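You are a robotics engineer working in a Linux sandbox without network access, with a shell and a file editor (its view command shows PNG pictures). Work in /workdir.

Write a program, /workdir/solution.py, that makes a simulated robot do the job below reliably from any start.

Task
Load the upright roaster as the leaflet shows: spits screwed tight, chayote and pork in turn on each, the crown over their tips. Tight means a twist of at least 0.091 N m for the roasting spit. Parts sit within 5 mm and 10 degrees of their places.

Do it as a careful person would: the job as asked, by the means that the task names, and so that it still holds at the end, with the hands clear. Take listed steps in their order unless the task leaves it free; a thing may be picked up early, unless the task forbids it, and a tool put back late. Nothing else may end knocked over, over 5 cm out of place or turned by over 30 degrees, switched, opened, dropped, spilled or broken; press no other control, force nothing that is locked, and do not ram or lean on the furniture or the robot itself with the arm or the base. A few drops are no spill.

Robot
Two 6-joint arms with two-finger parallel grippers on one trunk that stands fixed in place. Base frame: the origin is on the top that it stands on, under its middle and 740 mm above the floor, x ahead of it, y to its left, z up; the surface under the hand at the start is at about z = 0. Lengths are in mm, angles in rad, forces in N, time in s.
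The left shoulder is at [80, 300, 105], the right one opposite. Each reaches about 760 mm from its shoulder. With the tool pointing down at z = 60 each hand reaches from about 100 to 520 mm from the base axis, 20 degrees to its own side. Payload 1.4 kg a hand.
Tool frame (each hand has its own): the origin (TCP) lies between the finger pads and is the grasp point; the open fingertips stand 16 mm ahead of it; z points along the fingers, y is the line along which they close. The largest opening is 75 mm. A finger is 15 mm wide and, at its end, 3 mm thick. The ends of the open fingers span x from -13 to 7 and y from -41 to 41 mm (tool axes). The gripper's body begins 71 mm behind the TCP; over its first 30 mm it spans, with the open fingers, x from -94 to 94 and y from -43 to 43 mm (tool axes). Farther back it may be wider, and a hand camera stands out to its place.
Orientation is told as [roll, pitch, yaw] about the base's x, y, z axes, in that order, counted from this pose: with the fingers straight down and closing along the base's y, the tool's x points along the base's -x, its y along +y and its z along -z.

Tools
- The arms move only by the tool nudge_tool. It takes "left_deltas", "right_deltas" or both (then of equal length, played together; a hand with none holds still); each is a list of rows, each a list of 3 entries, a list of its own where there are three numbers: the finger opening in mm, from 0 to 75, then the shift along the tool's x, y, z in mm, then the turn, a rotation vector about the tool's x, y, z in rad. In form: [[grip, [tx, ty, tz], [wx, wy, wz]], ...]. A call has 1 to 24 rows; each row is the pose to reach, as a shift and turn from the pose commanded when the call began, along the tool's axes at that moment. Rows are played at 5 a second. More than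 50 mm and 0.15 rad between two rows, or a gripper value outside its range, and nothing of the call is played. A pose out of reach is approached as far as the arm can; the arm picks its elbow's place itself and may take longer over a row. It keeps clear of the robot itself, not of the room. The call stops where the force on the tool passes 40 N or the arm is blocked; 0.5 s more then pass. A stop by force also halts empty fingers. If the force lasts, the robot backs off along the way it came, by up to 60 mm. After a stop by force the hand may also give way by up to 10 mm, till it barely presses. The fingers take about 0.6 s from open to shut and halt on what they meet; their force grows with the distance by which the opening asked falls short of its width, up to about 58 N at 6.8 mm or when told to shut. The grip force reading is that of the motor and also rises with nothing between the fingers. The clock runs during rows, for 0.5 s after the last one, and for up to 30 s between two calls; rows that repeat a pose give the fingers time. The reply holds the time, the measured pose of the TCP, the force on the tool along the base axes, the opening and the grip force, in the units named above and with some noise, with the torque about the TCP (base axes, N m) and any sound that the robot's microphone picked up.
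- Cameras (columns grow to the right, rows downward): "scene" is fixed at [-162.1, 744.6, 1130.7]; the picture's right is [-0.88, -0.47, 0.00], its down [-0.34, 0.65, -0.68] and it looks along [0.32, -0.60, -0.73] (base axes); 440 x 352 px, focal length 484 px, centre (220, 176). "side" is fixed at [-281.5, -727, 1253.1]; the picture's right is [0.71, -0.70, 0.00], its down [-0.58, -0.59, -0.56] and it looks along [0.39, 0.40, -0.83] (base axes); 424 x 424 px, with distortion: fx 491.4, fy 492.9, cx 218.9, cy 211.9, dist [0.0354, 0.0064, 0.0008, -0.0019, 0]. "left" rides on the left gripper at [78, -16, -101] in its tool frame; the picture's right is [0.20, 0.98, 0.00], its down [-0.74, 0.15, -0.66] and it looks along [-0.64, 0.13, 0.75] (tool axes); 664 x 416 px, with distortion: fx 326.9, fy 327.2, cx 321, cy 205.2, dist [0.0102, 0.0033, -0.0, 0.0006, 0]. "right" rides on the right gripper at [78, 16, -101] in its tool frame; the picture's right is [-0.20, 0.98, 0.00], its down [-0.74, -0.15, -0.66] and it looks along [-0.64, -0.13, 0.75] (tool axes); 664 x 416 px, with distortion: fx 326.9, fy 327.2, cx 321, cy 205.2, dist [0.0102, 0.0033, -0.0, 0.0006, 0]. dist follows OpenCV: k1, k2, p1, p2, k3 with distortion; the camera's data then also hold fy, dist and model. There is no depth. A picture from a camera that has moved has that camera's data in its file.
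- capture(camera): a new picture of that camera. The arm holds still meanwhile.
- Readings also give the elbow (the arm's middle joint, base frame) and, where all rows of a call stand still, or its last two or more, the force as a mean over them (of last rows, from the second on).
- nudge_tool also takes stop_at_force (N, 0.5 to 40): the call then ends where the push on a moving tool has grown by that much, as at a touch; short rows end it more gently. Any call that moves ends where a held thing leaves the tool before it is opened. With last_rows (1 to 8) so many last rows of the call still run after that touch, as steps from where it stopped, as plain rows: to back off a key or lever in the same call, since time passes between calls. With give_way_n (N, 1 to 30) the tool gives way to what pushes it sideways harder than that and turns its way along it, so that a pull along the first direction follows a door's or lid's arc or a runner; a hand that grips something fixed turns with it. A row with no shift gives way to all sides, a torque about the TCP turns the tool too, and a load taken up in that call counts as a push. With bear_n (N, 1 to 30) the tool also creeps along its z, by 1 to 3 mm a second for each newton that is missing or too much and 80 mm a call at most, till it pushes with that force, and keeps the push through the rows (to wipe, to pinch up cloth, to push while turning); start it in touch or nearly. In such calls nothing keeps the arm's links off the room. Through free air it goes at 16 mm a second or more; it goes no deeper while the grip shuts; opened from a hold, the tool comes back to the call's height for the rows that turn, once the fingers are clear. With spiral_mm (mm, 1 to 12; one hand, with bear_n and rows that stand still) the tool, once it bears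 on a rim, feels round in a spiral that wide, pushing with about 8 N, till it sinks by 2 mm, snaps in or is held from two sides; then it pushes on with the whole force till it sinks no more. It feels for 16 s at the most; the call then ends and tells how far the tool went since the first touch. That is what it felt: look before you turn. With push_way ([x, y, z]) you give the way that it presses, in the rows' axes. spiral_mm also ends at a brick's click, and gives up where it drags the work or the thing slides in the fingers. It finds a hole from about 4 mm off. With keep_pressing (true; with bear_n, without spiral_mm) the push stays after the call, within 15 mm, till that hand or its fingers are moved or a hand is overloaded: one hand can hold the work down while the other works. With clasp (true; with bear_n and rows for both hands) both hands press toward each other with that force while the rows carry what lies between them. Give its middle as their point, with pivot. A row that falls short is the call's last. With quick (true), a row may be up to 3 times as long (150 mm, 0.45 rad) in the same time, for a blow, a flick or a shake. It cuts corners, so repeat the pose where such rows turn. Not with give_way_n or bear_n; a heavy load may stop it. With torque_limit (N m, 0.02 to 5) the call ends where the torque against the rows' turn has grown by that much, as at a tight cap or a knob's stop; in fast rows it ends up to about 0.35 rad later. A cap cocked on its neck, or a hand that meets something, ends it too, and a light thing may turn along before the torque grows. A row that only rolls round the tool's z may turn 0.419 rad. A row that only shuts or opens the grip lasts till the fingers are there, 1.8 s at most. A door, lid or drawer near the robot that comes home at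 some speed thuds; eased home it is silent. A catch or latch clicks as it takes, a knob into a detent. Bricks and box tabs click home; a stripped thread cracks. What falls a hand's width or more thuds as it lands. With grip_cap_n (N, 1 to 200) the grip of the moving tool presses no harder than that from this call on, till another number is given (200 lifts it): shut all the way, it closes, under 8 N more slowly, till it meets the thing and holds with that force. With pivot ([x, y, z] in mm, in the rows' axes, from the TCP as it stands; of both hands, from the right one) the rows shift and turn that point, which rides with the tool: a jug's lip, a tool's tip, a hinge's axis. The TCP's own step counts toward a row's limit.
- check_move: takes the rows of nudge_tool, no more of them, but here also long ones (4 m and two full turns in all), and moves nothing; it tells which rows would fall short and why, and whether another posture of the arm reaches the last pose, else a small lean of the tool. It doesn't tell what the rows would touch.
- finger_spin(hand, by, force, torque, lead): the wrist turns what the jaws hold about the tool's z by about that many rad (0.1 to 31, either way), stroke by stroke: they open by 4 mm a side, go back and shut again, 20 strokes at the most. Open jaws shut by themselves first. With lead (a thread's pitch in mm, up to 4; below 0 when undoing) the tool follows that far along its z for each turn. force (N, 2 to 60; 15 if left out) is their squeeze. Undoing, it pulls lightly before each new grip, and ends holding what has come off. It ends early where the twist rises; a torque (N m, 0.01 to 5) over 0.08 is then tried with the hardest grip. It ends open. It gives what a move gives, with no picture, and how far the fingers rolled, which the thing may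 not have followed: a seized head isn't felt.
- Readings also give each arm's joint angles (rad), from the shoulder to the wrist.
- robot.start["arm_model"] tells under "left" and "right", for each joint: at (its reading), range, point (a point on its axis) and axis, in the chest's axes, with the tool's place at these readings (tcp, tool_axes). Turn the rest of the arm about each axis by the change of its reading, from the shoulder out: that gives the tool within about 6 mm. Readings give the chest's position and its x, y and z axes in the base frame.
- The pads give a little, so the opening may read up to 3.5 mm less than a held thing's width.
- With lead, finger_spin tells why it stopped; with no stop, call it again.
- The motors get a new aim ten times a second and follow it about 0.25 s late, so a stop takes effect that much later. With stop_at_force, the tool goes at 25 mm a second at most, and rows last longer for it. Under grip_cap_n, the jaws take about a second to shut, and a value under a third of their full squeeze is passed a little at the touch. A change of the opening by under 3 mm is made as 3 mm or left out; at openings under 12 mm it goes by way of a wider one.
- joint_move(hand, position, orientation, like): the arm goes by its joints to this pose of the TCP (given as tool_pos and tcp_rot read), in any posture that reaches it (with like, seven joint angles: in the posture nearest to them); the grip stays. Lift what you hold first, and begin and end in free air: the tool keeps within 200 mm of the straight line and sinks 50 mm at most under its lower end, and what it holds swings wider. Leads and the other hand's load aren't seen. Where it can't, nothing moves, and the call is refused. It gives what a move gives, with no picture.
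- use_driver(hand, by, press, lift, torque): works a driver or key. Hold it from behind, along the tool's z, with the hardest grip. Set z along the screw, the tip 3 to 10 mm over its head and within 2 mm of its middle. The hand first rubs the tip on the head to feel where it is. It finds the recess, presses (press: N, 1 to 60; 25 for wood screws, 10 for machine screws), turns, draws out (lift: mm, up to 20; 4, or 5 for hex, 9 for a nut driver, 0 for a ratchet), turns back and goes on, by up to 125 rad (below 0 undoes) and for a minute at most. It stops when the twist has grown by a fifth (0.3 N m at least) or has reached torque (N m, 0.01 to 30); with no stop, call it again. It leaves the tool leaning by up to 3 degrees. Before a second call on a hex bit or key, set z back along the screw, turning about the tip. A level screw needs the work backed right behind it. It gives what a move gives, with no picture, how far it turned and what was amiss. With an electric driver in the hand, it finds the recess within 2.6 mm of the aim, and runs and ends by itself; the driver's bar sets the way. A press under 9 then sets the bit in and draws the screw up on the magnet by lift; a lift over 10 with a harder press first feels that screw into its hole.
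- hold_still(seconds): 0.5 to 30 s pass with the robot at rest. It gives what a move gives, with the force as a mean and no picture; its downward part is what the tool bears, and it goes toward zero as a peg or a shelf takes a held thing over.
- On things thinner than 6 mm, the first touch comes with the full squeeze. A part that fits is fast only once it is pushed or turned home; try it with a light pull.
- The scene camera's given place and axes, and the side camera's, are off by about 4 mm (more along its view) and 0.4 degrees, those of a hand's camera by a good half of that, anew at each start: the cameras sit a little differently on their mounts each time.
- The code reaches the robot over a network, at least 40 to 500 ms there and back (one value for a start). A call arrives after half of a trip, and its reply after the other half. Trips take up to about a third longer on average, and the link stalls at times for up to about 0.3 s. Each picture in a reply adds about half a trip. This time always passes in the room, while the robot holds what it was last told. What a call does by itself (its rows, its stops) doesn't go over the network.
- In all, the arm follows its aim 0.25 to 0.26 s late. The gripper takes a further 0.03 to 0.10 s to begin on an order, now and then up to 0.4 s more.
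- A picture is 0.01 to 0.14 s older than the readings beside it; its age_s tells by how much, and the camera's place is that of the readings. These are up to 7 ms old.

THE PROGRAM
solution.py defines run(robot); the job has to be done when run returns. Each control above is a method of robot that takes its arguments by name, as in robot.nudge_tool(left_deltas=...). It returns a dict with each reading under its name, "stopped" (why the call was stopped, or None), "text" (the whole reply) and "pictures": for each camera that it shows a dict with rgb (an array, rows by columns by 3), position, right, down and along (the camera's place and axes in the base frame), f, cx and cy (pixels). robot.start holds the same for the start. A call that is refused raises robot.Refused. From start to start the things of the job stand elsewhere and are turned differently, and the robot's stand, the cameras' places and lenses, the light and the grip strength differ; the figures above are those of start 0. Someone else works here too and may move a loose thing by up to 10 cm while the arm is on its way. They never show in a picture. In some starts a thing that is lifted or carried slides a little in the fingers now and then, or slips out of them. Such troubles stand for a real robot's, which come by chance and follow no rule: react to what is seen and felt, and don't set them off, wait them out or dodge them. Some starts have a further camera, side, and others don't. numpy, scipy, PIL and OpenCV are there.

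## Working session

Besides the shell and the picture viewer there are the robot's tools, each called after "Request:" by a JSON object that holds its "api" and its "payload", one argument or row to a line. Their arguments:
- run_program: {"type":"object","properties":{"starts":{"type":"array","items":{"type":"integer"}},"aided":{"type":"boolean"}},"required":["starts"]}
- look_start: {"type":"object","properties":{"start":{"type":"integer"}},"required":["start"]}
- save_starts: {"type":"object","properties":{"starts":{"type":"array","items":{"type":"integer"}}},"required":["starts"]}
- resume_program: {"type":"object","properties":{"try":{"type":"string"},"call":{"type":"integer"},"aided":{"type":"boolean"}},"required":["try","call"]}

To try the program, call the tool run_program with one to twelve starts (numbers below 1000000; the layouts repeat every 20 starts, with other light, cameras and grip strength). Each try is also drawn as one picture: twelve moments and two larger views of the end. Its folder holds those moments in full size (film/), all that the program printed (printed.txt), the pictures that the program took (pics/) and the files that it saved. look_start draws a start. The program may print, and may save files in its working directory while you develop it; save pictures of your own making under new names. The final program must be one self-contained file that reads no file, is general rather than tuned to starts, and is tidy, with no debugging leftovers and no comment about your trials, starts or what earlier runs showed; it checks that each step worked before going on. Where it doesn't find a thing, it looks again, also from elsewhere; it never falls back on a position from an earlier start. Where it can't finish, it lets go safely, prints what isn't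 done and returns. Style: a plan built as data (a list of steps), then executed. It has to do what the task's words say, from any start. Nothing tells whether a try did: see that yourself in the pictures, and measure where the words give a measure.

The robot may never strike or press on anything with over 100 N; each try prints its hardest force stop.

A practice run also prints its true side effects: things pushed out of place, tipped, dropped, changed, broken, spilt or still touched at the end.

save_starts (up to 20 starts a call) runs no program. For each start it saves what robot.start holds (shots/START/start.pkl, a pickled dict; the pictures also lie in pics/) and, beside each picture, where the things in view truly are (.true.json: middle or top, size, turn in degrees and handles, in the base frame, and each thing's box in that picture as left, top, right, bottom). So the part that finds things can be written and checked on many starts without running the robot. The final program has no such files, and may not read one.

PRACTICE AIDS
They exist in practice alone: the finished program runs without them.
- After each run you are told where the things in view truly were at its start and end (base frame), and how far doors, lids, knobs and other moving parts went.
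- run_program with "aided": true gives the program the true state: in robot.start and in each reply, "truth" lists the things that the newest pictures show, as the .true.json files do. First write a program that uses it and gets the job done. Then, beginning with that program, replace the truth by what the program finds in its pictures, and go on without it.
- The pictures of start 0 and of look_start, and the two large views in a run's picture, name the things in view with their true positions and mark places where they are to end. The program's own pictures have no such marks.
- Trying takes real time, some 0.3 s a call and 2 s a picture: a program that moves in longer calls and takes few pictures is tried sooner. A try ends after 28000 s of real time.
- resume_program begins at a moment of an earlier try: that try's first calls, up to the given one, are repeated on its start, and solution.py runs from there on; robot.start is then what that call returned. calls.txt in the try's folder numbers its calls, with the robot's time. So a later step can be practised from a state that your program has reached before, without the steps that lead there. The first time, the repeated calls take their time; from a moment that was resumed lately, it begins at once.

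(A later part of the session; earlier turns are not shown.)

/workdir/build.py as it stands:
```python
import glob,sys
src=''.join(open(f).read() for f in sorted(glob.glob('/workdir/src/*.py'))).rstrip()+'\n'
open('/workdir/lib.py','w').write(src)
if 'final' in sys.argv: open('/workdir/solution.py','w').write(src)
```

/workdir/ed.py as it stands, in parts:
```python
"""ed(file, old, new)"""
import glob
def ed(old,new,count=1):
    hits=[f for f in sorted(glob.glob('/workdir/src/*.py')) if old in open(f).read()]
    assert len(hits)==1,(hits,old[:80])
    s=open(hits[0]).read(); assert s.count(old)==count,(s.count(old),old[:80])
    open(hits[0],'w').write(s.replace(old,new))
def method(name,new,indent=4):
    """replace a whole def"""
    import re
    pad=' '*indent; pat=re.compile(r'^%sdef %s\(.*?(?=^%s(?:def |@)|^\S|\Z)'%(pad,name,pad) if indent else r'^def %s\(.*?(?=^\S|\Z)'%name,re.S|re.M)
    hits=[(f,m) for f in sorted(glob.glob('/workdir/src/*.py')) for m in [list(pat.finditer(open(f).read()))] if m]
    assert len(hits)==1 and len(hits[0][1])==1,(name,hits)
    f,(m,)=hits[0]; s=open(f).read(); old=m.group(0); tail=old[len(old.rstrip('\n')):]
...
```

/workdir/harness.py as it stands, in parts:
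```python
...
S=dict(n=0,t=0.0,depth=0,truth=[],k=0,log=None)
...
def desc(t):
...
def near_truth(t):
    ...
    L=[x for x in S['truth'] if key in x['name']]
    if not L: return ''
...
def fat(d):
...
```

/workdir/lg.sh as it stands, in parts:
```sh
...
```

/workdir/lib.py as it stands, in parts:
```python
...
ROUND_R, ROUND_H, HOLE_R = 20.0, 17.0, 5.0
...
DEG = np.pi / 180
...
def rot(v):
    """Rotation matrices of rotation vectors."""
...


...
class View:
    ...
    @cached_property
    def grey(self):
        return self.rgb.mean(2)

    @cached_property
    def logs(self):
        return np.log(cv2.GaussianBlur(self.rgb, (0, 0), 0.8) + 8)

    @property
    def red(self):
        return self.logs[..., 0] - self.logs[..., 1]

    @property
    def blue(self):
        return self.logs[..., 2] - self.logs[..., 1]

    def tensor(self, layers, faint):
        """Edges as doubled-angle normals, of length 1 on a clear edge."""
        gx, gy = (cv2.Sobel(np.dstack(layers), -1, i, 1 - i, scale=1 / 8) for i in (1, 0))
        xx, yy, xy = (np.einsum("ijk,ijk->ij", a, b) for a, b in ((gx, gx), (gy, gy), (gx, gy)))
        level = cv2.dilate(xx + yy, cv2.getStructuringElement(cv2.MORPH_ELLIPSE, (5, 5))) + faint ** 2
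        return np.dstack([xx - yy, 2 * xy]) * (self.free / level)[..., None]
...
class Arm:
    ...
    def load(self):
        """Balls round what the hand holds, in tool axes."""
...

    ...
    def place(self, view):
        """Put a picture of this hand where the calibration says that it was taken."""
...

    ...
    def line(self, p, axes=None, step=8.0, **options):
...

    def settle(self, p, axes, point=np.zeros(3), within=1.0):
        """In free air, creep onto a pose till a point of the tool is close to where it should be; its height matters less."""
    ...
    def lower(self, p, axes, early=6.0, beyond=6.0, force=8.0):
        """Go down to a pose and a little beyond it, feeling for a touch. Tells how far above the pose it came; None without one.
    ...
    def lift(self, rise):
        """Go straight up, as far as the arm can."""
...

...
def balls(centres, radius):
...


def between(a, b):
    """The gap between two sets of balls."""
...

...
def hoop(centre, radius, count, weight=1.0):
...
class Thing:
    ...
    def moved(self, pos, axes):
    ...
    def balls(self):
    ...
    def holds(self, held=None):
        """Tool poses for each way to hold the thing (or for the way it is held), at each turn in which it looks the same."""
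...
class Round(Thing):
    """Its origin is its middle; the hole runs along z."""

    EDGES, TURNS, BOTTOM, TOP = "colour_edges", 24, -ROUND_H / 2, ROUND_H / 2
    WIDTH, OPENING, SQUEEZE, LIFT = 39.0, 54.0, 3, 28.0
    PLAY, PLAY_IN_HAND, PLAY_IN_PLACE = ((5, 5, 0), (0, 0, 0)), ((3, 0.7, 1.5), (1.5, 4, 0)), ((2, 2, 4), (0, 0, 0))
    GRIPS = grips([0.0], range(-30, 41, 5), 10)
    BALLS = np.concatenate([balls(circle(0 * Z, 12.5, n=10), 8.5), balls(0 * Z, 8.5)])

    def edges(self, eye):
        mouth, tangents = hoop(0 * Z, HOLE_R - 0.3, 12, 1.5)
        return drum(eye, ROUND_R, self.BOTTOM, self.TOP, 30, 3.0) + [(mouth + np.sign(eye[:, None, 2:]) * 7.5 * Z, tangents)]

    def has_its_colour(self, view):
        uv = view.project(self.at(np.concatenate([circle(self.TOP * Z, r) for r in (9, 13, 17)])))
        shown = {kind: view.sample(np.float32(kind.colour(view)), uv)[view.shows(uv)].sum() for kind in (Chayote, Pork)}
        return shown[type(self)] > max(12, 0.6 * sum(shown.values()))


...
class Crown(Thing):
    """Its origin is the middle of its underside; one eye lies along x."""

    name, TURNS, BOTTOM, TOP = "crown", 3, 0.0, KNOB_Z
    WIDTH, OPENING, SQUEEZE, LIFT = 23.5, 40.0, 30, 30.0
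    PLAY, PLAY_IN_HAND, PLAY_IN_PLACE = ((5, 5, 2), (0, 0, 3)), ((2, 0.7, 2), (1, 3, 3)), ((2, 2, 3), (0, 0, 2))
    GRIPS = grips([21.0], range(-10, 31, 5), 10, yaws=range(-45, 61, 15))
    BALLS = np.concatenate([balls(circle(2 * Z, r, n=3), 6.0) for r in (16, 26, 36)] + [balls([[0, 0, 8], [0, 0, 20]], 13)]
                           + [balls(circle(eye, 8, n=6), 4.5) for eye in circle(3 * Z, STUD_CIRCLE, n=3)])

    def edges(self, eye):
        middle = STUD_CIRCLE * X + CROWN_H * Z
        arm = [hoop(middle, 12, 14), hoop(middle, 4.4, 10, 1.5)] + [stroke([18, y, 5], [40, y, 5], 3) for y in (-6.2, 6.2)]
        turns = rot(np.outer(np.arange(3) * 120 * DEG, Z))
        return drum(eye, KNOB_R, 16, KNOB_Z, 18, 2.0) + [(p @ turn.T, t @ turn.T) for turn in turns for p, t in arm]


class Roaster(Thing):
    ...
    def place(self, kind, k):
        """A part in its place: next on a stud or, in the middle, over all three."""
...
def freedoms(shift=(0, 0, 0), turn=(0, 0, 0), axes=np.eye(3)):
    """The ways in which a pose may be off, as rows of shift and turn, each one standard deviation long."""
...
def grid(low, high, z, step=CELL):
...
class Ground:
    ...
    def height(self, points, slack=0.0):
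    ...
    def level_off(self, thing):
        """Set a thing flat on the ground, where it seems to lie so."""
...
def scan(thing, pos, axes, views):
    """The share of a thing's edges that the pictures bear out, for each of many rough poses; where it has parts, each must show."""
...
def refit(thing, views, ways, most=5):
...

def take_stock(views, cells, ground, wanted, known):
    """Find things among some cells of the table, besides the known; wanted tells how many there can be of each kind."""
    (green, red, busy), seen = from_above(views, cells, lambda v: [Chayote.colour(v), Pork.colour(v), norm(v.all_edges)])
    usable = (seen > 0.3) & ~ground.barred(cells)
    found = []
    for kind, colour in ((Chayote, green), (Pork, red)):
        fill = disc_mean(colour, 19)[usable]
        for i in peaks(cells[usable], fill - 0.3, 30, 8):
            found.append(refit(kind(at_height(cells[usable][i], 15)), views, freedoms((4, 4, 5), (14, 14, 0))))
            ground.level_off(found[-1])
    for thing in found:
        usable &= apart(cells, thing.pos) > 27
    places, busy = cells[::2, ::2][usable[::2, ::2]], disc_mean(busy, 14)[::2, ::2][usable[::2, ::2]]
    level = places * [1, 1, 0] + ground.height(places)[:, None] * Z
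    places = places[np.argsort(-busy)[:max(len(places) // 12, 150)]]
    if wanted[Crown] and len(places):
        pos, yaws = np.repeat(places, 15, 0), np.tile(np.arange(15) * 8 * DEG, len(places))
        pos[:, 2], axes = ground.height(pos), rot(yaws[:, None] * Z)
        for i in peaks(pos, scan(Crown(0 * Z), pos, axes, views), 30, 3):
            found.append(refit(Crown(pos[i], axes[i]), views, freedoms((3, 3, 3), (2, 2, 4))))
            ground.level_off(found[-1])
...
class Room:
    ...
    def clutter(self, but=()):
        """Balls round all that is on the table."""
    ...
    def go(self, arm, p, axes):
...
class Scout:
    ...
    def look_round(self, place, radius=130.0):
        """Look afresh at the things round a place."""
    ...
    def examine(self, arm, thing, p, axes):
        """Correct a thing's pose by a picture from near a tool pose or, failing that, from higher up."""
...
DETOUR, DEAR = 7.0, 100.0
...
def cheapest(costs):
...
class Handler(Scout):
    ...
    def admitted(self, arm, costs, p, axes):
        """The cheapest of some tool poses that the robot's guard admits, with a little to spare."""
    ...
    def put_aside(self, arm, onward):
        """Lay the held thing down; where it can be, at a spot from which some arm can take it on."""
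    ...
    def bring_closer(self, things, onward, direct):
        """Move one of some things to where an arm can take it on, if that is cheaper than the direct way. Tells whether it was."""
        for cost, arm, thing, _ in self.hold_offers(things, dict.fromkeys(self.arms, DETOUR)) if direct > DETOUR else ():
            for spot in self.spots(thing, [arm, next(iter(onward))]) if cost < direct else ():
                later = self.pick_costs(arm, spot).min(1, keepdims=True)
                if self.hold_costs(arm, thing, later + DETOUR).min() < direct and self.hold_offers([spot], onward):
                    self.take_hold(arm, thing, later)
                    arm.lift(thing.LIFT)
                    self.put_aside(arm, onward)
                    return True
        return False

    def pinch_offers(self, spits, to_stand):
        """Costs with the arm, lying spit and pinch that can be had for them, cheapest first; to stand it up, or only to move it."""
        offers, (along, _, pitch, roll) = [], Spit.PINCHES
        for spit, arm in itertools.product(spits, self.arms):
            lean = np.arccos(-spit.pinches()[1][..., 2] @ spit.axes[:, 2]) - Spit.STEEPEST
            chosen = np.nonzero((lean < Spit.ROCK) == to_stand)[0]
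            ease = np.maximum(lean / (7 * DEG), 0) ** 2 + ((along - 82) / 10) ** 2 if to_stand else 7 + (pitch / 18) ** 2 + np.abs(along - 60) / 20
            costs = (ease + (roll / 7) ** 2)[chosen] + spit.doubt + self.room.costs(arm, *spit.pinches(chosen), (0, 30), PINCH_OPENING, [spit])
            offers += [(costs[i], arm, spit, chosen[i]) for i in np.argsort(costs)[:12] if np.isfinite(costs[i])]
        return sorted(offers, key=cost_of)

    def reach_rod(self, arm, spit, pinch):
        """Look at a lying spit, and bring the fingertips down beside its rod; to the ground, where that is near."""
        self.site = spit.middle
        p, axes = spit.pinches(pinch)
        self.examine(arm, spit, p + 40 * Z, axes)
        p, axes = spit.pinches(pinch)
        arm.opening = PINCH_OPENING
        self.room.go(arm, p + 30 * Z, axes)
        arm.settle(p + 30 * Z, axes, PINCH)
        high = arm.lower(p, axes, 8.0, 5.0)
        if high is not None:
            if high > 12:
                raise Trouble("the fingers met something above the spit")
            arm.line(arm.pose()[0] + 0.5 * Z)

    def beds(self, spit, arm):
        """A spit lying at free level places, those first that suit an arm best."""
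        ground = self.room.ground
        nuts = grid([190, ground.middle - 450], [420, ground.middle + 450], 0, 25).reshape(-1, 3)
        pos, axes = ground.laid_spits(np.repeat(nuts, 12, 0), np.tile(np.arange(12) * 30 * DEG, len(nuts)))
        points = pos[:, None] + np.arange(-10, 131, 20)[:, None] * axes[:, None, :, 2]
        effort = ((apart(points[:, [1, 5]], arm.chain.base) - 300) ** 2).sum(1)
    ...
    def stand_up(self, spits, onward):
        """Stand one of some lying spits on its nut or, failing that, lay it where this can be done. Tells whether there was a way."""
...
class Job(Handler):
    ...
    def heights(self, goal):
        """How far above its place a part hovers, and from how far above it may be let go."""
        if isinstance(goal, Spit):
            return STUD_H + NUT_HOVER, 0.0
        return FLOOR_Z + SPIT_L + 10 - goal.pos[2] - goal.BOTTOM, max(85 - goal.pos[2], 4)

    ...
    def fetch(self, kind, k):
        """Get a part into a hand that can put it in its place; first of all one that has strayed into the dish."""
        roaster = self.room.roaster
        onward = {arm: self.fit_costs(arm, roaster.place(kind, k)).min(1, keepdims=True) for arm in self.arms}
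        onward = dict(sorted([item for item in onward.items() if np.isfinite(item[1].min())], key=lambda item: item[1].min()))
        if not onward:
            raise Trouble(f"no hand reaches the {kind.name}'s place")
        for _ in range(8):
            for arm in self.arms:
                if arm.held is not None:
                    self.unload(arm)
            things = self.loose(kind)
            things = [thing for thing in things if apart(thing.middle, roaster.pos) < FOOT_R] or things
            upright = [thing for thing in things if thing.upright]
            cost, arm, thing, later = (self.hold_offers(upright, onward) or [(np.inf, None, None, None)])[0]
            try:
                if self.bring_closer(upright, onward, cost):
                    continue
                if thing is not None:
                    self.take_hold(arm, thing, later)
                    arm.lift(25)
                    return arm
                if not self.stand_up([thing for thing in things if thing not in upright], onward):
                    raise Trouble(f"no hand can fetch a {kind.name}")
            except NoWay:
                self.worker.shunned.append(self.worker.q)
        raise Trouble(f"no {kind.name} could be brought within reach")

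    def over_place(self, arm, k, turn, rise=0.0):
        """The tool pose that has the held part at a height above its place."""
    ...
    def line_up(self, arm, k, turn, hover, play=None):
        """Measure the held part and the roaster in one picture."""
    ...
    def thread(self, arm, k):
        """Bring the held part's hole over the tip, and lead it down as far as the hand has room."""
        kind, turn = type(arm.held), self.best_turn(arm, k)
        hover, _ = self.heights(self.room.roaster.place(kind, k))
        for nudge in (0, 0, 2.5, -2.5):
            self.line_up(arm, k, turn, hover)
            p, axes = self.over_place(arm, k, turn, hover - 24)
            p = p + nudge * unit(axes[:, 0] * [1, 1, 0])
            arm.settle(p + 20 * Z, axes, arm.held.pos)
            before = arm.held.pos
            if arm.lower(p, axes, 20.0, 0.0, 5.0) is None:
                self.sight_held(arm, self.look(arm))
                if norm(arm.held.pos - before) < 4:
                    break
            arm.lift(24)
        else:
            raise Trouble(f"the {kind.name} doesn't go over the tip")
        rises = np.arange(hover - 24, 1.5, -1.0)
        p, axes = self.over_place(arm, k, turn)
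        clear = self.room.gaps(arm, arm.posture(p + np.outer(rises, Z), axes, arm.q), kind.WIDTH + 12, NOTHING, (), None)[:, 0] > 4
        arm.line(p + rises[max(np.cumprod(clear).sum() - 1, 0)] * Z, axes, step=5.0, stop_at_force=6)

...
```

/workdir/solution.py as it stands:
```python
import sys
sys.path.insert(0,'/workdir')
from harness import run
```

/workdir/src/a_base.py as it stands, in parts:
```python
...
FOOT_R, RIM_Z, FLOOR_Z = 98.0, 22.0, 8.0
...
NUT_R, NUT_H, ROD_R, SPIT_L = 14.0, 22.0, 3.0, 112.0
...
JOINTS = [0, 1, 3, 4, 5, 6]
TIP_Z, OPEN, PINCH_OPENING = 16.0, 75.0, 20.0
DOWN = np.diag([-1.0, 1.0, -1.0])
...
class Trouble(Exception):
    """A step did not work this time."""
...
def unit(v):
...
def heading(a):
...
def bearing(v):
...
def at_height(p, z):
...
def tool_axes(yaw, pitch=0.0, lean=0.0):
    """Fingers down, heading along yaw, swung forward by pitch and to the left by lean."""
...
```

```bash
cd /workdir && W=200 ./lg.sh 051_start82 19 -a | sed -n '/^ *2532.9 > thread/,/^ *2571.9 > recover/p'; W=200 ./lg.sh 051_start82 19 -a | sed -n '/^ *2476.7/,/^ *2485.5/p'; cat fits.py
```

```text
2532.9 > thread right 3
2532.9 > line_up right 3 1 32.00
2539.4 #1508 r 19 p [399.7 23.3 157.2] F [-3.3 -2.6 -3.7] Tz 0.04 gap 25.0 28.0 
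2539.4 fit 1509_110_crown crown@[398.2 27.1 129.9] tilt7 yaw35 moved [2.8 1.1 0.6] turn [-0.1 -1.9 -0.6] share 0.40 vs truth [0.5 9.2 0.8] tilt9 yaw-174
2539.4 fit 1509_111_roast roast@[390.6 43.3 0.] tilt0 yaw-84 moved [3.2 -2.5 0.] turn [0. 0. 0.6] share 0.32 vs truth [3.6 -2.7 0.] tilt0 yaw-175
2542.2 #1510 r 6 p [388.1 26.7 147.8] F [3.1 0.3 1.3] Tz -0.09 gap 25.0 27.8 
2542.2 OFF right [-2.9 -10.7 -6.] dq [-0.2 0.7 -0.5 2.9 1.1 -0.5] q [46.1 30.7 61.3 63.2 95.2 6.5] slack 0.09
2543.9 #1511 r 4 p [387.9 27. 147.7] F [2.1 -0.9 -1.2] Tz -0.18 gap 25.0 28.4 
2543.9 OFF right [-1.8 -16.2 -6.7] dq [-0.3 0.7 -0.5 3.7 2.7 -0.1] q [46.1 30.3 61.9 62.6 95.1 6.5] slack 0.10
2545.6 #1512 r 4 p [387.7 27.5 148.5] F [2.1 -3.1 -2.3] Tz -0.20 gap 25.0 27.6 
2545.6 OFF right [-1.2 -17. -7.2] dq [-0.3 0.7 -0.4 3.6 3. -0.1] q [46.2 30.2 61.9 62.5 95.1 6.6] slack 0.10
2547.3 #1513 r 4 p [388.2 27.5 149.3] F [1.3 -2. -1.7] Tz -0.17 gap 25.0 28.3 
2547.3 OFF right [-0.8 -17.2 -7.3] dq [-0.3 0.7 -0.5 3.7 3. 0.1] q [46.1 30.2 61.8 62.5 95.1 6.5] slack 0.10
2549.0 #1514 r 4 p [388. 27.8 149.7] F [1.5 -3.9 -2.8] Tz -0.23 gap 25.0 28.8 
2549.0 OFF right [-0.6 -17.5 -7.5] dq [-0.4 0.5 -0.1 3.3 3. -0.1] q [46.2 30. 62.1 62.2 95.1 6.5] slack 0.10
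2550.8 #1515 r 4 p [388.4 28.9 151.6] F [-0.6 -6.8 -1.5] Tz -0.19 gap 25.0 28.1 
2550.8 OFF right [-0.8 -17.3 -4.6] dq [-0.3 0.4 -0.5 3.7 3. 0.] q [46.2 30.2 61.4 62.6 95.1 6.6] slack 0.09
2550.8 < settle [-1.6 -10.2 -3.3]
2552.8 #1516 r 19 {'s': 5.0} p [389.2 27. 150.5] F [-1.3 -1.5 -2.2] Tz -0.03 gap 25.0 27.8 STOP 5 (right hand): touch
2553.9 #1517 joint r p [389.4 26.6 150.3] F [0.8 -0.5 -1.6] Tz -0.01 gap 25.0 27.9 
2557.3 #1518 r 18 {'s': 5.0} p [389.2 27. 144.6] F [-3. -3.3 -3.1] Tz -0.01 gap 25.0 28.0 STOP 11 (right hand): touch
2558.3 #1519 joint r p [389.3 26.5 144.7] F [-0.7 -0.2 -1.1] Tz -0.01 gap 25.0 27.6 
2560.9 #1520 r 15 {'s': 5.0} p [389.3 27.3 143.1] F [-1.6 -2. -3.2] Tz 0.02 gap 25.0 28.2 STOP 7 (right hand): touch
2561.9 #1521 joint r p [389.5 26.9 143.1] F [-0.6 -0.1 -1.5] Tz -0.03 gap 25.0 27.9 
2563.8 #1522 r 14 {'s': 5.0} p [389.1 27.2 143.1] F [0.6 -0.5 0.2] Tz 0.00 gap 25.0 28.5 STOP 4 (right hand): touch
2564.8 #1523 joint r p [389.4 26.8 143.1] F [0.8 1. 0.9] Tz 0.03 gap 25.0 28.2 
2564.8 < lower 10.32
2566.7 #1524 r 4 p [388.5 30.7 171.3] F [-2.3 -2.2 -2.1] Tz -0.03 gap 25.0 28.2 
2566.7 > line_up right 3 1 32.00
2569.5 #1527 r 3 p [400. 15.5 151.9] F [3.6 3. 1.1] Tz -0.01 gap 25.0 27.9 
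2569.5 OFF right [-2.5 -3.8 -4.3] dq [-0.1 0.1 0.5 0.7 0.3 0.6] q [43.3 29.5 62.4 61.8 92.5 4.6] slack 0.09
2570.5 #1528 joint r p [399.6 15.2 150.7] F [-0.5 0.3 -1.2] Tz 0.00 gap 25.0 28.1 
2571.9 #1529 r 2 p [400.5 16.3 153.3] F [1.8 1.4 -1.1] Tz -0.02 gap 25.0 28.4 
2571.9 fit 1530_112_crown crown@[401.2 21.7 128.5] tilt3 yaw36 moved [0.6 -0.5 1.4] turn [3. -3.2 0.7] share 0.25 vs truth [-1.5 11.1 2.4] tilt12 yaw-175
2571.9 < line_up TROUBLE the crown doesn't sit in the hand as it should
2571.9 < thread TROUBLE the crown doesn't sit in the hand as it should
2571.9 < slip_on TROUBLE the crown doesn't sit in the hand as it should
2571.9 > recover
2476.7 #1466 r 6 {'s': 6.0} p [496.1 -238. 39.] F [0. -0.9 0.8] Tz -0.02 gap 40.0 0.1 
2476.7 > grasp right crown@[499.5 -245.3 13.7] tilt0 yaw75
2479.3 #1467 r 6 {'grip_cap_n': 30} p [496. -238. 37.6] F [0.5 0.5 1.] Tz -0.02 gap 25.0 29.4 
2479.3 < take_hold [35,2]
2482.0 #1468 r 5 p [495.9 -238.8 64.1] F [-2.8 -1.3 -0.9] Tz -0.04 gap 0.0 38.6 STOP 5 (right hand): the held thing left the tool
2482.0 < fetch TROUBLE the right hand lost its hold
2482.0 < slip_on TROUBLE the right hand lost its hold
2482.0 > recover
2483.4 #1469 r 2 p [495.7 -238.7 64.5] F [0. -0.1 0.5] Tz -0.01 gap 10.0 0.1 
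2485.5 #1470 r 6 p [496.1 -239. 104.] F [-1.1 0.2 -1.7] Tz 0.00 gap 10.0 0.0 
"""fits.py run [first last] [mm px cols]: sheet of fits"""
import sys,glob,pickle
from harness import *
from ds import sheet
d=sorted(glob.glob(f'/workdir/runs/{sys.argv[1]}*'))[-1]; a,b=(int(x) for x in sys.argv[2:4]) if len(sys.argv)>3 else (0,9999)
px=int(sys.argv[4]) if len(sys.argv)>4 else 300; cols=int(sys.argv[5]) if len(sys.argv)>5 else 4; key=sys.argv[6] if len(sys.argv)>6 else ''
ims=[]
for f in sorted(glob.glob(d+'/fits/*'+key+'*.pkl')):
    n=int(f.split('/')[-1].split('_')[0])
    if a<=n<=b:
        t,v,ways,_,_,r,_=pickle.load(open(f,'rb')); v=fat(v)
        mm={Spit:75,Crown:80,Roaster:125}.get(type(r),38); mid=r.at(50*Z) if isinstance(r,Spit) else r.at(60*Z) if isinstance(r,Roaster) and r.stacks[0] else r.middle
        im=crop(v,mid,mm,px,[(drawn(r,v),(0,0,255))]); cv2.putText(im,f.split('/')[-1][:-4]+' %.2f'%r.share,(2,12),0,.45,(0,255,255),1); ims.append(im)
sheet(ims,cols); print(len(ims))
```

```bash
cd /workdir && python3 fits.py 051_start82 1458 1540 300 4 crown; echo done
```

```text
5
done
```

View /workdir/v/a.png

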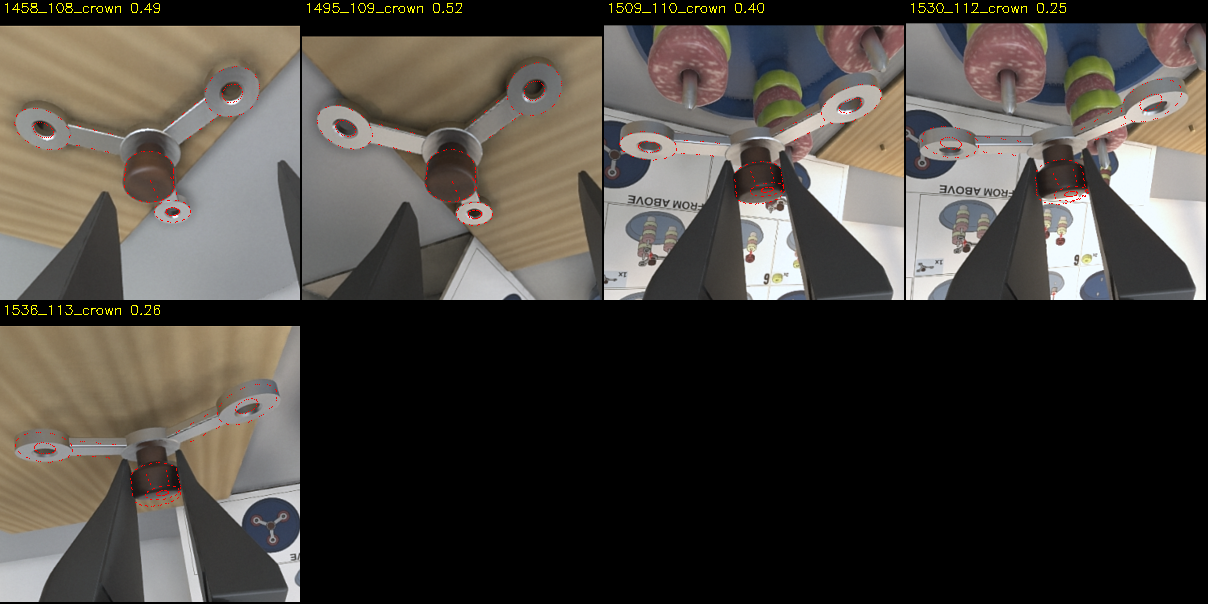

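```bash
cd /workdir && cat > e9.py <<'EOF'
from ed import *
ed('''    def edges(self, eye):
        mouth, tangents = hoop(0 * Z, HOLE_R - 0.3, 12, 1.5)''','''    @property
    def play(self):
        return self.PLAY if self.upright else ((5, 5, 0), (0, 0, 6))

    def edges(self, eye):
        mouth, tangents = hoop(0 * Z, HOLE_R - 0.3, 12, 1.5)''')
ed('''def take_stock(views, cells, ground, wanted, known):''','''def on_its_edge(kind, place, views, ground):
    """The round that best fits the pictures among those that stand on their edges near a place."""
    near = grid(place - 9, place + 10, 0).reshape(-1, 3)
    pos, yaws = np.repeat(near, 12, 0), np.tile(np.arange(12) * 15 * DEG, len(near))
    pos[:, 2], axes = ground.height(pos) + ROUND_R, rot(yaws[:, None] * Z) @ rot(89 * DEG * Y)
    best = np.argmax(scan(kind(0 * Z), pos, axes, views))
    return refit(kind(pos[best], axes[best]), views, freedoms((3, 3, 3), (0, 8, 0), axes[best]) if False else freedoms((3, 3, 3), (5, 5, 5)))


def take_stock(views, cells, ground, wanted, known):''')
ed('''freedoms((3, 3, 3), (0, 8, 0), axes[best]) if False else ''','')
ed('''            ground.level_off(found[-1])
    for thing in found:''','''            ground.level_off(found[-1])
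            if found[-1].share < 0.5:
                found.append(on_its_edge(kind, cells[usable][i], views, ground))
    for thing in found:''')
EOF
python3 e9.py && python3 build.py && cat > t70.py <<'EOF'
from harness import *
import lib,harness
for f in sys.argv[1:]:
    views,a,r,truth=pickle.load(open(f,'rb')); views=[fat(v) for v in views]; S['truth']=truth
    oe=lib.on_its_edge; L=[]
    def oe2(*k):
        x=oe(*k); L.append(x); return x
    lib.on_its_edge=oe2
    a=list(a); a[2]=dict(a[2]); a[2][Spit]=0; a[2][Crown]=0
    out=take_stock(views,*a); lib.on_its_edge=oe
    print(f[5:],len(out),'of',sum(isinstance(t,Round) for t in r),'tried',['%.2f'%x.share for x in L],*['\n    '+desc(t)+' %.2f '%t.share+near_truth(t) for t in out if not t.upright])
EOF
python3 t70.py runs/051_start91/stock_*.pkl
```

```text
051_start91/stock_0182.pkl 12 of 12 tried ['0.17']
051_start91/stock_0871.pkl 1 of 1 tried []
051_start91/stock_0985.pkl 1 of 1 tried []
051_start91/stock_1098.pkl 2 of 2 tried ['0.52'] 
    pork @[ 119.4 -179.9   16.3] tilt87 yaw162 0.52 vs truth [ 0.4 -0.9 -3.7] tilt90 yaw72
051_start91/stock_1178.pkl 1 of 0 tried ['0.49'] 
    pork @[ 109.2 -186.7   18.5] tilt91 yaw117 0.49 vs truth [ 0.2 -0.7 -1.5] tilt90 yaw24
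051_start91/stock_1286.pkl 1 of 0 tried ['0.59'] 
    pork @[ 107.5 -186.8   19.9] tilt90 yaw116 0.59 vs truth [-1.5 -0.8 -0.1] tilt90 yaw24
051_start91/stock_1392.pkl 1 of 0 tried ['0.65'] 
    pork @[ 107.1 -187.1   18.7] tilt91 yaw115 0.65 vs truth [-1.9 -1.1 -1.3] tilt90 yaw24
051_start91/stock_1487.pkl 1 of 0 tried ['0.58'] 
    pork @[ 108.2 -186.6   19.5] tilt91 yaw116 0.58 vs truth [-0.8 -0.6 -0.5] tilt90 yaw24
051_start91/stock_1577.pkl 1 of 1 tried ['0.60'] 
    pork @[ 109.1 -184.8   20.6] tilt91 yaw116 0.60 vs truth [0.1 1.2 0.6] tilt90 yaw24
051_start91/stock_1640.pkl 1 of 1 tried ['0.53'] 
    pork @[ 108.1 -187.1   18.2] tilt89 yaw115 0.53 vs truth [-0.9 -1.1 -1.8] tilt90 yaw24
051_start91/stock_1676.pkl 1 of 0 tried ['0.55'] 
    pork @[ 107.9 -186.9   20.8] tilt90 yaw114 0.55 vs truth [-1.1 -0.9  0.8] tilt90 yaw24
051_start91/stock_1768.pkl 1 of 0 tried ['0.59'] 
    pork @[ 107.9 -187.3   18.3] tilt91 yaw117 0.59 vs truth [-1.1 -1.3 -1.7] tilt90 yaw24
051_start91/stock_1862.pkl 1 of 0 tried ['0.58'] 
    pork @[ 107.4 -187.2   19.5] tilt91 yaw116 0.58 vs truth [-1.6 -1.2 -0.5] tilt90 yaw24
```

```bash
cd /workdir && cat > e9.py <<'EOF'
from ed import *
ed('''                self.put_aside(arm, onward)
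                return True
        return False


# ---------------------------------------------------------------- loading''','''                self.put_aside(arm, onward)
                return True
        return False

    def push_costs(self, arm, thing, side):
        """For each way to push over a round that stands on its edge, how awkward that is and taking it from where it falls."""
        p, axes, push = thing.pushes(side)
        flat = thing.moved(at_height(thing.pos + push, self.room.ground.height(thing.pos + push) - thing.BOTTOM), np.eye(3))
        later = [self.room.costs(hand, *flat.holds(), (0, flat.LIFT), flat.OPENING, [thing]).min() for hand in self.arms]
        blocked = between(flat.balls(), self.room.clutter([thing])) < 0
        costs = self.room.costs(arm, p, axes, (0, 25), PUSH_OPENING) + self.room.costs(arm, p + push, axes, (0, 25), PUSH_OPENING, [thing])
        return costs + 20 * (1 + axes[:, 2, 2]) + min(DEAR, *later) + DEAR * blocked

    def tip_over(self, rounds):
        """Lay one of some rounds that stand on their edges flat, by a push at its top. Tells whether there was a way."""
        ways = itertools.product(self.arms, rounds, (1, -1))
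        cost, arm, thing, side = min([(np.inf, None, None, None)] + [(self.push_costs(*way).min(), *way) for way in ways], key=cost_of)
        if thing is None:
            return False
        self.site = thing.middle
        p, axes = (a[cheapest(self.push_costs(arm, thing, side))] for a in thing.pushes(side)[:2])
        self.examine(arm, thing, p + 35 * Z, axes)
        p, axes, push = thing.pushes(side)
        choice = self.admitted(arm, self.push_costs(arm, thing, side), p, axes)
        p, axes, arm.opening = p[choice], axes[choice], PUSH_OPENING
        self.room.go(arm, p + 25 * Z, axes)
        arm.settle(p + 25 * Z, axes, TIP_Z * Z, 1.5)
        if (arm.lower(p, axes, 5.0, 0.0, 6.0) or 0) > 4:
            raise Trouble(f"the fingers met something beside the {thing.name}")
        arm.line(p + push, axes, step=3.0, stop_at_force=12)
        arm.lift(25)
        self.look_round(at_height(thing.pos, 0))
        return True


# ---------------------------------------------------------------- loading''')
ed('''    def edges(self, eye):
        mouth, tangents = hoop(0 * Z, HOLE_R - 0.3, 12, 1.5)''','''    def pushes(self, side):
        """Tool poses with the fingertips before one face, as it stands on its edge, and the push that tips it over."""
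        axes = tool_axes(*(a.ravel() * DEG for a in np.meshgrid(range(0, 360, 15), range(-30, 41, 10))))
        way = side * heading(bearing(self.axes[:, 2]))
        return self.pos + 10 * Z - 25 * way - TIP_Z * axes[..., 2], axes, 32 * way

    def edges(self, eye):
        mouth, tangents = hoop(0 * Z, HOLE_R - 0.3, 12, 1.5)''')
ed('TIP_Z, OPEN, PINCH_OPENING = 16.0, 75.0, 20.0','TIP_Z, OPEN, PINCH_OPENING, PUSH_OPENING = 16.0, 75.0, 20.0, 6.0')
ed('''                if not self.stand_up([thing for thing in things if thing not in upright], onward):
                    raise Trouble(f"no hand can fetch a {kind.name}")''','''                fallen = [thing for thing in things if thing not in upright]
                if not (self.stand_up(fallen, onward) if kind is Spit else kind is not Crown and self.tip_over(fallen)):
                    raise Trouble(f"no hand can fetch a {kind.name}")''')
# hover
ed('''return FLOOR_Z + SPIT_L + 10 - goal.pos[2] - goal.BOTTOM, max(85 - goal.pos[2], 4)''','''return FLOOR_Z + SPIT_L + goal.HOVER - goal.pos[2] - goal.BOTTOM, max(85 - goal.pos[2], 4)''')
ed('''WIDTH, OPENING, SQUEEZE, LIFT = 39.0, 54.0, 3, 28.0''','''WIDTH, OPENING, SQUEEZE, LIFT, HOVER = 39.0, 54.0, 3, 28.0, 10.0''')
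ed('''WIDTH, OPENING, SQUEEZE, LIFT = 23.5, 40.0, 30, 30.0''','''WIDTH, OPENING, SQUEEZE, LIFT, HOVER = 23.5, 40.0, 30, 30.0, 16.0''')
ed('''        hover, _ = self.heights(self.room.roaster.place(kind, k))
        for nudge in (0, 0, 2.5, -2.5):
            self.line_up(arm, k, turn, hover)
            p, axes = self.over_place(arm, k, turn, hover - 24)
            p = p + nudge * unit(axes[:, 0] * [1, 1, 0])
''','''        hover, _ = self.heights(self.room.roaster.place(kind, k))
        caught = hover - kind.HOVER - 14
        for nudge in (0, 0, 2.5, -2.5):
            self.line_up(arm, k, turn, hover)
            p, axes = self.over_place(arm, k, turn, caught)
            p = p + nudge * unit(axes[:, 0] * [1, 1, 0])
            arm.settle(p + (hover - caught) * Z, axes, arm.held.pos, 4.0)
''')
ed('''            arm.lift(24)
        else:''','''            arm.lift(hover - caught)
        else:''')
ed('''rises = np.arange(hover - 24, 1.5, -1.0)''','''rises = np.arange(caught, 1.5, -1.0)''')
EOF
python3 e9.py && python3 build.py && sed -n 70,122p src/a_base.py; ls runs/051_start91/ck*|tail -4; ls x_*; cat x_pinch.py | head -20
```

```text
    k = skew(unit(v))
    return np.eye(3) + np.sin(a) * k + (1 - np.cos(a)) * (k @ k)


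def rotvec(m):
    """Rotation vectors of rotation matrices."""
    v = np.stack([m[..., 2, 1] - m[..., 1, 2], m[..., 0, 2] - m[..., 2, 0], m[..., 1, 0] - m[..., 0, 1]], -1)
    return unit(v) * np.arctan2(norm(v), np.trace(m, axis1=-2, axis2=-1) - 1)[..., None]


def turn_onto(a, b):
    """The least rotation that takes direction a to direction b."""
    c = np.cross(unit(a), unit(b))
    return rot(unit(c) * np.arctan2(norm(c), np.dot(unit(a), unit(b))))


def orthonormal(m):
    u, _, vt = np.linalg.svd(m)
    return u @ vt


def wrap(a, period=2 * np.pi):
    return (a + period / 2) % period - period / 2


def heading(a):
    a = np.asarray(a, float)
    return np.stack([np.cos(a), np.sin(a), 0 * a], -1)


def bearing(v):
    return np.arctan2(v[..., 1], v[..., 0])


def at_height(p, z):
    return np.array([p[0], p[1], z], float)


def apart(a, b):
    """Distance seen from above."""
    return norm(np.asarray(a)[..., :2] - np.asarray(b)[..., :2])


def circle(centre, radius, axis=Z, n=48):
    return centre + radius * heading(np.arange(n) * 2 * np.pi / n) @ turn_onto(Z, axis).T


def tool_axes(yaw, pitch=0.0, lean=0.0):
    """Fingers down, heading along yaw, swung forward by pitch and to the left by lean."""
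    yaw, pitch, lean = (np.asarray(a, float)[..., None] for a in np.broadcast_arrays(yaw, pitch, lean))
    return rot(yaw * Z) @ rot(-pitch * Y) @ rot(lean * X) @ DOWN


runs/051_start91/ck_0938.pkl
runs/051_start91/ck_1022.pkl
runs/051_start91/ck_1053.pkl
runs/051_start91/ck_1135.pkl
x_fric.py
x_pinch.py
x_route.py
x_self.py
x_tq.py
from harness import *
def main(job,log,S):
    def pinch(self,arm):
        link=arm.link
        def rows(gs):
            o=link.call('nudge_tool',**{arm.name+'_deltas':[[g,[0,0,0],[0,0,0]] for g in gs]})
            return '%.1f/%.0f%s'%(o[arm.name+'_finger_gap'],o[arm.name+'_finger_force'],'!' if o['stopped'] else '')
        seqs=[[12,12,8.8,8.8,5.6,5.6,5.6],[12,12,9,9,5.9,5.9,5.9],[12.5,12.5,9.3,9.3,6.1,6.1,6.1],[5.6]*5,[6.0]*5,[6.3]*5,[6.6]*5,[10,10,10,6,6,6,6],[12,12,12,6,6,6,6],[14,12,10,8,7,6.5,6,6,6]]
        for s in seqs:
            out=[]
            for rep in range(5):
                rows([16,16,16]); out.append(rows(s)+','+rows([s[-1]]*3)+','+rows([s[-1]]*3))
            print(s,*out)
        rows([16,16,16])
        raise SystemExit
    Handler.pinch=pinch
    try: job.set_spit(0)
    except SystemExit: pass
```

```bash
cd /workdir && echo '{"stock":1,"resume":["051_start91",1135]}' > cfg.json
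```

```text
(no output)
```

Request:
{"api": "resume_program", "payload": {
  "try": "051_start91",
  "call": 1135,
  "aided": true
}}

```text
start 91: the program ran to its end; ended at 2871 s after 742 calls; force stops 0; side effects: roaster pork is still touched; picture: runs/052_start91/film.png
truly, at the start (base frame, mm): roaster foot middle [344.0, -45.0, 11.0], turned -90.0 degrees; chayote round middle [165.0, 272.0, 9.0], turned 57.0 degrees; pork round middle [244.0, -203.0, 19.0], turned 176.0 degrees; chayote round middle [254.0, 337.0, 19.0], turned 175.0 degrees; pork round middle [327.0, -278.0, 19.0], turned -78.0 degrees; chayote round middle [233.0, 266.0, 19.0], turned -6.0 degrees; pork round middle [164.0, -231.0, 9.0], turned -33.0 degrees; chayote round middle [320.0, 262.0, 19.0], turned 12.0 degrees; pork round middle [346.0, -350.0, 19.0], turned 120.0 degrees; chayote round middle [178.0, 139.0, 9.0], turned -35.0 degrees; pork round middle [161.0, -323.0, 9.0], turned 45.0 degrees; chayote round middle [252.0, 136.0, 19.0], turned 104.0 degrees; pork round middle [421.0, -446.0, 19.0], turned -48.0 degrees; roaster crown middle [443.0, -285.0, 25.0], turned 92.0 degrees; roasting spit middle [514.0, 330.0, 14.0], turned 160.0 degrees; roasting spit middle [396.0, 273.0, 20.0], turned -165.0 degrees
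truly, at the end (base frame, mm): roaster foot middle [345.0, -45.0, 11.0], turned -89.0 degrees; chayote round middle [321.0, -92.0, 73.0], turned 162.0 degrees; pork round middle [321.0, -91.0, 56.0], turned 177.0 degrees; chayote round middle [396.0, -45.0, 73.0], turned 47.0 degrees; pork round middle [319.0, -1.0, 56.0], turned -122.0 degrees; chayote round middle [318.0, -1.0, 73.0], turned -156.0 degrees; pork round middle [71.0, -182.0, 20.0], turned -9.0 degrees; chayote round middle [319.0, -1.0, 39.0], turned 59.0 degrees; pork round middle [399.0, -45.0, 56.0], turned -117.0 degrees; chayote round middle [398.0, -45.0, 39.0], turned -19.0 degrees; pork round middle [320.0, -1.0, 90.0], turned -86.0 degrees; chayote round middle [320.0, -90.0, 39.0], turned 75.0 degrees; pork round middle [396.0, -45.0, 90.0], turned 13.0 degrees; roaster crown middle [443.0, -285.0, 25.0], turned 92.0 degrees; roasting spit middle [318.0, 0.0, 64.0], turned -62.0 degrees; roasting spit middle [397.0, -44.0, 64.0], turned 38.0 degrees
put a pork round on spit 3 (layer 4): the fingers didn't shut on the pork round
put a pork round on spit 3 (layer 4): no pork round could be brought within reach
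put a pork round on spit 3 (layer 4): the pork round is not where it was
put a pork round on spit 3 (layer 4): no pork round could be brought within reach
put a pork round on spit 3 (layer 4): the pork round is not where it was
put a pork round on spit 3 (layer 4): the pork round is not where it was
put a pork round on spit 3 (layer 4): no pork round could be brought within reach
put a pork round on spit 3 (layer 4): the pork round is not where it was
FAILED at 18 put a pork round on spit 3 (layer 4)
end t=2871 cpu=155 mem=170
```

```bash
cd /workdir && W=190 ./lg.sh 052_start91 18 -a | sed -n '/> tip_over/,$p' | grep -v "push_costs\|check" | head -60; W=150 ./lg.sh 052_start91 18 | grep "stock pork\|TROUBLE" | grep -v "fetch\|slip_on" | head -40
```

```text
1913.1 > tip_over [pork @[109.1 -191.6 17.9] tilt90 yaw161]
1913.1 > examine right pork @[109.1 -191.6 17.9] tilt90 yaw161 [138. -201.3 78.] arr
1923.5 #1176 r 24 p [242.7 -226.8 121.7] F [0.1 -0.4 0.4] Tz 0.00 gap 74.9 0.2 
1925.8 #1177 r 7 p [162.2 -206.4 74.9] F [0.8 -1. 1.3] Tz 0.04 gap 74.9 0.0 
1925.8 fit 1178_002_pork pork @[105.4 -193.5 17.9] tilt90 yaw161 moved [-3.7 -1.9 0.] turn [-0. -0. 0.1] share 0.70 vs truth [-4.6 -2.5 -2.1] tilt90 yaw70
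1929.2 #1182 r 5 p [134.8 -199.8 66.9] F [1.9 -0.2 0.7] Tz -0.03 gap 5.0 0.0 
1930.5 #1183 r 2 p [136.4 -200.5 66.] F [-0.8 -0.5 0.6] Tz -0.04 gap 5.0 0.0 
1930.5 < settle [-0. 0.1 0.6]
1932.4 #1184 r 5 {'s': 9.0} p [135.5 -199.5 45.6] F [-0.2 0.2 0.1] Tz 0.02 gap 5.0 0.1 
1934.4 #1185 r 6 {'s': 6.0} p [135.8 -200.1 40.1] F [0.3 0.7 1.7] Tz -0.03 gap 5.0 0.1 
1937.6 #1186 r 12 {'s': 12} p [111.6 -183.3 38.5] F [3.2 2. -0.2] Tz 0.03 gap 5.0 0.1 
1937.6 OFF right [5. 3.6 -1.7] dq [-0.1 0.1 -0.2 -1.3 -0.1 -0.] q [37.1 -10.2 139.9 64.3 78.1 40.3] slack 0.17
1939.5 #1187 r 5 p [111.7 -183.9 63.5] F [0.6 0.6 -1.1] Tz -0.02 gap 5.0 0.0 
1939.5 > look_round [105.4 -193.5 0.]
1942.5 #1190 r 7 p [94.6 -117.5 185.3] F [0.4 -0.8 -1.8] Tz 0.01 gap 5.0 0.0 
1946.0 #1194 r 8 p [158.2 -103.7 210.6] F [-1.1 -0.1 -2.1] Tz 0.03 gap 5.0 0.0 
1949.9 #1198 r 10 p [209.7 -217.5 155.2] F [0.4 -0.2 1.6] Tz -0.02 gap 5.0 0.0 
1956.7 #1202 r 24 p [218.3 -126.4 163.4] F [1.2 1.1 1.4] Tz -0.01 gap 5.0 0.1 
1958.9 #1203 r 7 p [218.9 -192.6 182.5] F [1.2 1.2 1.] Tz -0.01 gap 5.0 0.1 
1958.9 > restock [view1191,view1195,view1199] [105.4 -193.5 0.] 130.00
1958.9 stock pork @[82.8 -186.4 17.5] tilt91 yaw59 share 0.64 vs truth [-1.2 -0.4 -2.5] tilt90 yaw147
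1958.9 < tip_over True
1958.9 > bring_closer [] {right,left} inf
1958.9 < bring_closer False
1958.9 > tip_over [pork @[82.8 -186.4 17.5] tilt91 yaw59]
1958.9 > examine right pork @[82.8 -186.4 17.5] tilt91 yaw59 [64.5 -206.3 77.6] arr
1968.5 #1207 r 15 p [31.7 -172.1 117.] F [0.4 0.1 1.1] Tz 0.02 gap 74.6 0.1 
1968.5 fit 1208_003_pork pork @[84.1 -188.2 17.5] tilt91 yaw57 moved [1.2 -1.8 0.] turn [0. -0. -1.3] share 0.68 vs truth [0.1 -2.2 -2.5] tilt90 yaw147
1968.5 < tip_over TROUBLE no grip is within reach
1968.5 > bring_closer [] {right,left} inf
1968.5 < bring_closer False
1968.5 > tip_over [pork @[84.1 -188.2 17.5] tilt91 yaw57]
1968.5 > examine right pork @[84.1 -188.2 17.5] tilt91 yaw57 [102.3 -164.4 77.6] arr
1968.5 < examine TROUBLE the right hand gets no view
1968.5 < tip_over TROUBLE the right hand gets no view
1968.5 > bring_closer [] {right,left} inf
1968.5 < bring_closer False
1968.5 > tip_over [pork @[84.1 -188.2 17.5] tilt91 yaw57]
1968.5 > examine right pork @[84.1 -188.2 17.5] tilt91 yaw57 [97.6 -167.2 78.5] arr
2008.2 #1226 r 17 p [101.3 -168.6 80.4] F [0.6 1.5 1.6] Tz -0.01 gap 74.6 0.0 
2008.2 fit 1227_004_pork pork @[81.8 -186.4 17.5] tilt91 yaw58 moved [-2.2 1.8 0.] turn [0. -0. 0.7] share 0.69 vs truth [-2.2 -0.4 -2.5] tilt90 yaw147
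2017.6 #1237 r 24 p [98.5 -159.4 130.6] F [-0.1 -0.3 0.5] Tz 0.08 gap 6.1 0.1 
2019.2 #1238 r 4 p [96.2 -164. 68.7] F [0.1 0.2 1.8] Tz 0.05 gap 6.1 0.1 
2020.5 #1239 r 2 p [97.3 -162.2 67.5] F [-0.1 -0.6 -0.5] Tz 0.04 gap 6.1 0.0 
2020.5 < settle [0.3 0.3 -0.7]
2022.1 #1240 r 4 {'s': 9.0} p [96.3 -162.8 48.5] F [0.3 -0.5 0.4] Tz 0.02 gap 6.1 0.1 
2024.2 #1241 r 6 {'s': 6.0} p [96.3 -161.6 43.7] F [0.3 -0.7 1.2] Tz -0.02 gap 6.1 0.1 
2026.8 #1242 r 12 {'s': 12} p [89.5 -171.4 42.6] F [2.7 3. 4.2] Tz 0.05 gap 6.1 0.0 {'right hand out of reach, approached as far as the arm can': "row 9 (row 9: the arm would meet the robot'
2027.9 #1243 joint r p [90.3 -169.5 42.6] F [1.6 0. 1.9] Tz 0.02 gap 6.1 0.3 
2027.9 < tip_over TROUBLE the right arm came too near the rest of the robot
2027.9 > bring_closer [] {right,left} inf
2027.9 < bring_closer False
2027.9 > tip_over [pork @[81.8 -186.4 17.5] tilt91 yaw58]
2027.9 > examine right pork @[81.8 -186.4 17.5] tilt91 yaw58 [68.5 -207.6 78.5] arr
2040.3 #1249 r 24 p [103.4 -162.4 140.1] F [-0.2 -1.4 0.7] Tz -0.03 gap 75.0 0.1 
2042.7 #1250 r 8 p [67.8 -178.5 140.8] F [0.5 -0.1 0.1] Tz -0.02 gap 75.0 0.1 
2042.7 fit 1251_005_pork pork @[86.1 -186. 17.5] tilt91 yaw46 moved [4.3 0.4 0.] turn [0. -0. -12.3] share 0.71 vs truth [-0.9 -2. -2.5] tilt90 yaw134
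2042.7 < examine None
2042.7 < tip_over TROUBLE no grip is within reach
2042.7 > bring_closer [] {right,left} inf
1891.1 < grasp TROUBLE the fingers didn't shut on the pork round
1891.1 < take_hold TROUBLE the fingers didn't shut on the pork round
1913.1 stock pork @[109.1 -191.6 17.9] tilt90 yaw161 share 0.61 vs truth [-0.9 -0.6 -2.1] tilt90 yaw70
1958.9 stock pork @[82.8 -186.4 17.5] tilt91 yaw59 share 0.64 vs truth [-1.2 -0.4 -2.5] tilt90 yaw147
1968.5 < tip_over TROUBLE no grip is within reach
1968.5 < examine TROUBLE the right hand gets no view
1968.5 < tip_over TROUBLE the right hand gets no view
2027.9 < tip_over TROUBLE the right arm came too near the rest of the robot
2042.7 < tip_over TROUBLE no grip is within reach
2066.4 < tip_over TROUBLE no grip is within reach
2096.5 < tip_over TROUBLE the right arm came too near the rest of the robot
2112.8 < tip_over TROUBLE no grip is within reach
2146.1 stock pork @[83.3 -187.6 18.2] tilt86 yaw59 share 0.47 vs truth [0.3 -1.6 -1.8] tilt90 yaw150
2173.2 < tip_over TROUBLE the right arm came too near the rest of the robot
2183.1 < sight TROUBLE the pork round is not where it was
2186.0 < sight TROUBLE the pork round is not where it was
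2186.0 < examine TROUBLE the pork round is not where it was
2186.0 < tip_over TROUBLE the pork round is not where it was
2212.0 stock pork @[98.9 -199. 19.4] tilt90 yaw27 share 0.57 vs truth [-1.1 -1. -0.6] tilt90 yaw115
2230.5 < tip_over TROUBLE no grip is within reach
2265.4 < tip_over TROUBLE the right arm came too near the rest of the robot
2283.4 < tip_over TROUBLE the right arm came too near the rest of the robot
2298.7 < tip_over TROUBLE no grip is within reach
2332.2 < tip_over TROUBLE the right arm came too near the rest of the robot
2372.7 stock pork @[110.1 -226.8 19.] tilt90 yaw1 share 0.56 vs truth [0.1 -2.8 -1.] tilt90 yaw91
2399.3 < tip_over TROUBLE the right arm came too near the rest of the robot
2420.8 < tip_over TROUBLE the right arm came too near the rest of the robot
2446.3 stock pork @[107.5 -232. 20.2] tilt99 yaw1 share 0.55 vs truth [0.5 -3. -0.8] tilt101 yaw97
2470.6 < tip_over TROUBLE the right arm came too near the rest of the robot
2487.3 < tip_over TROUBLE the right arm came too near the rest of the robot
2491.6 < sight TROUBLE the pork round is not where it was
2494.3 < sight TROUBLE the pork round is not where it was
2494.3 < examine TROUBLE the pork round is not where it was
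2494.3 < tip_over TROUBLE the pork round is not where it was
2526.5 stock pork @[100.2 -204.4 20.2] tilt90 yaw31 share 0.62 vs truth [-2.8 -1.4 0.2] tilt90 yaw120
2554.6 < tip_over TROUBLE the right arm came too near the rest of the robot
2564.0 < sight TROUBLE the pork round is not where it was
2566.8 < sight TROUBLE the pork round is not where it was
2566.8 < examine TROUBLE the pork round is not where it was
2566.8 < tip_over TROUBLE the pork round is not where it was
```

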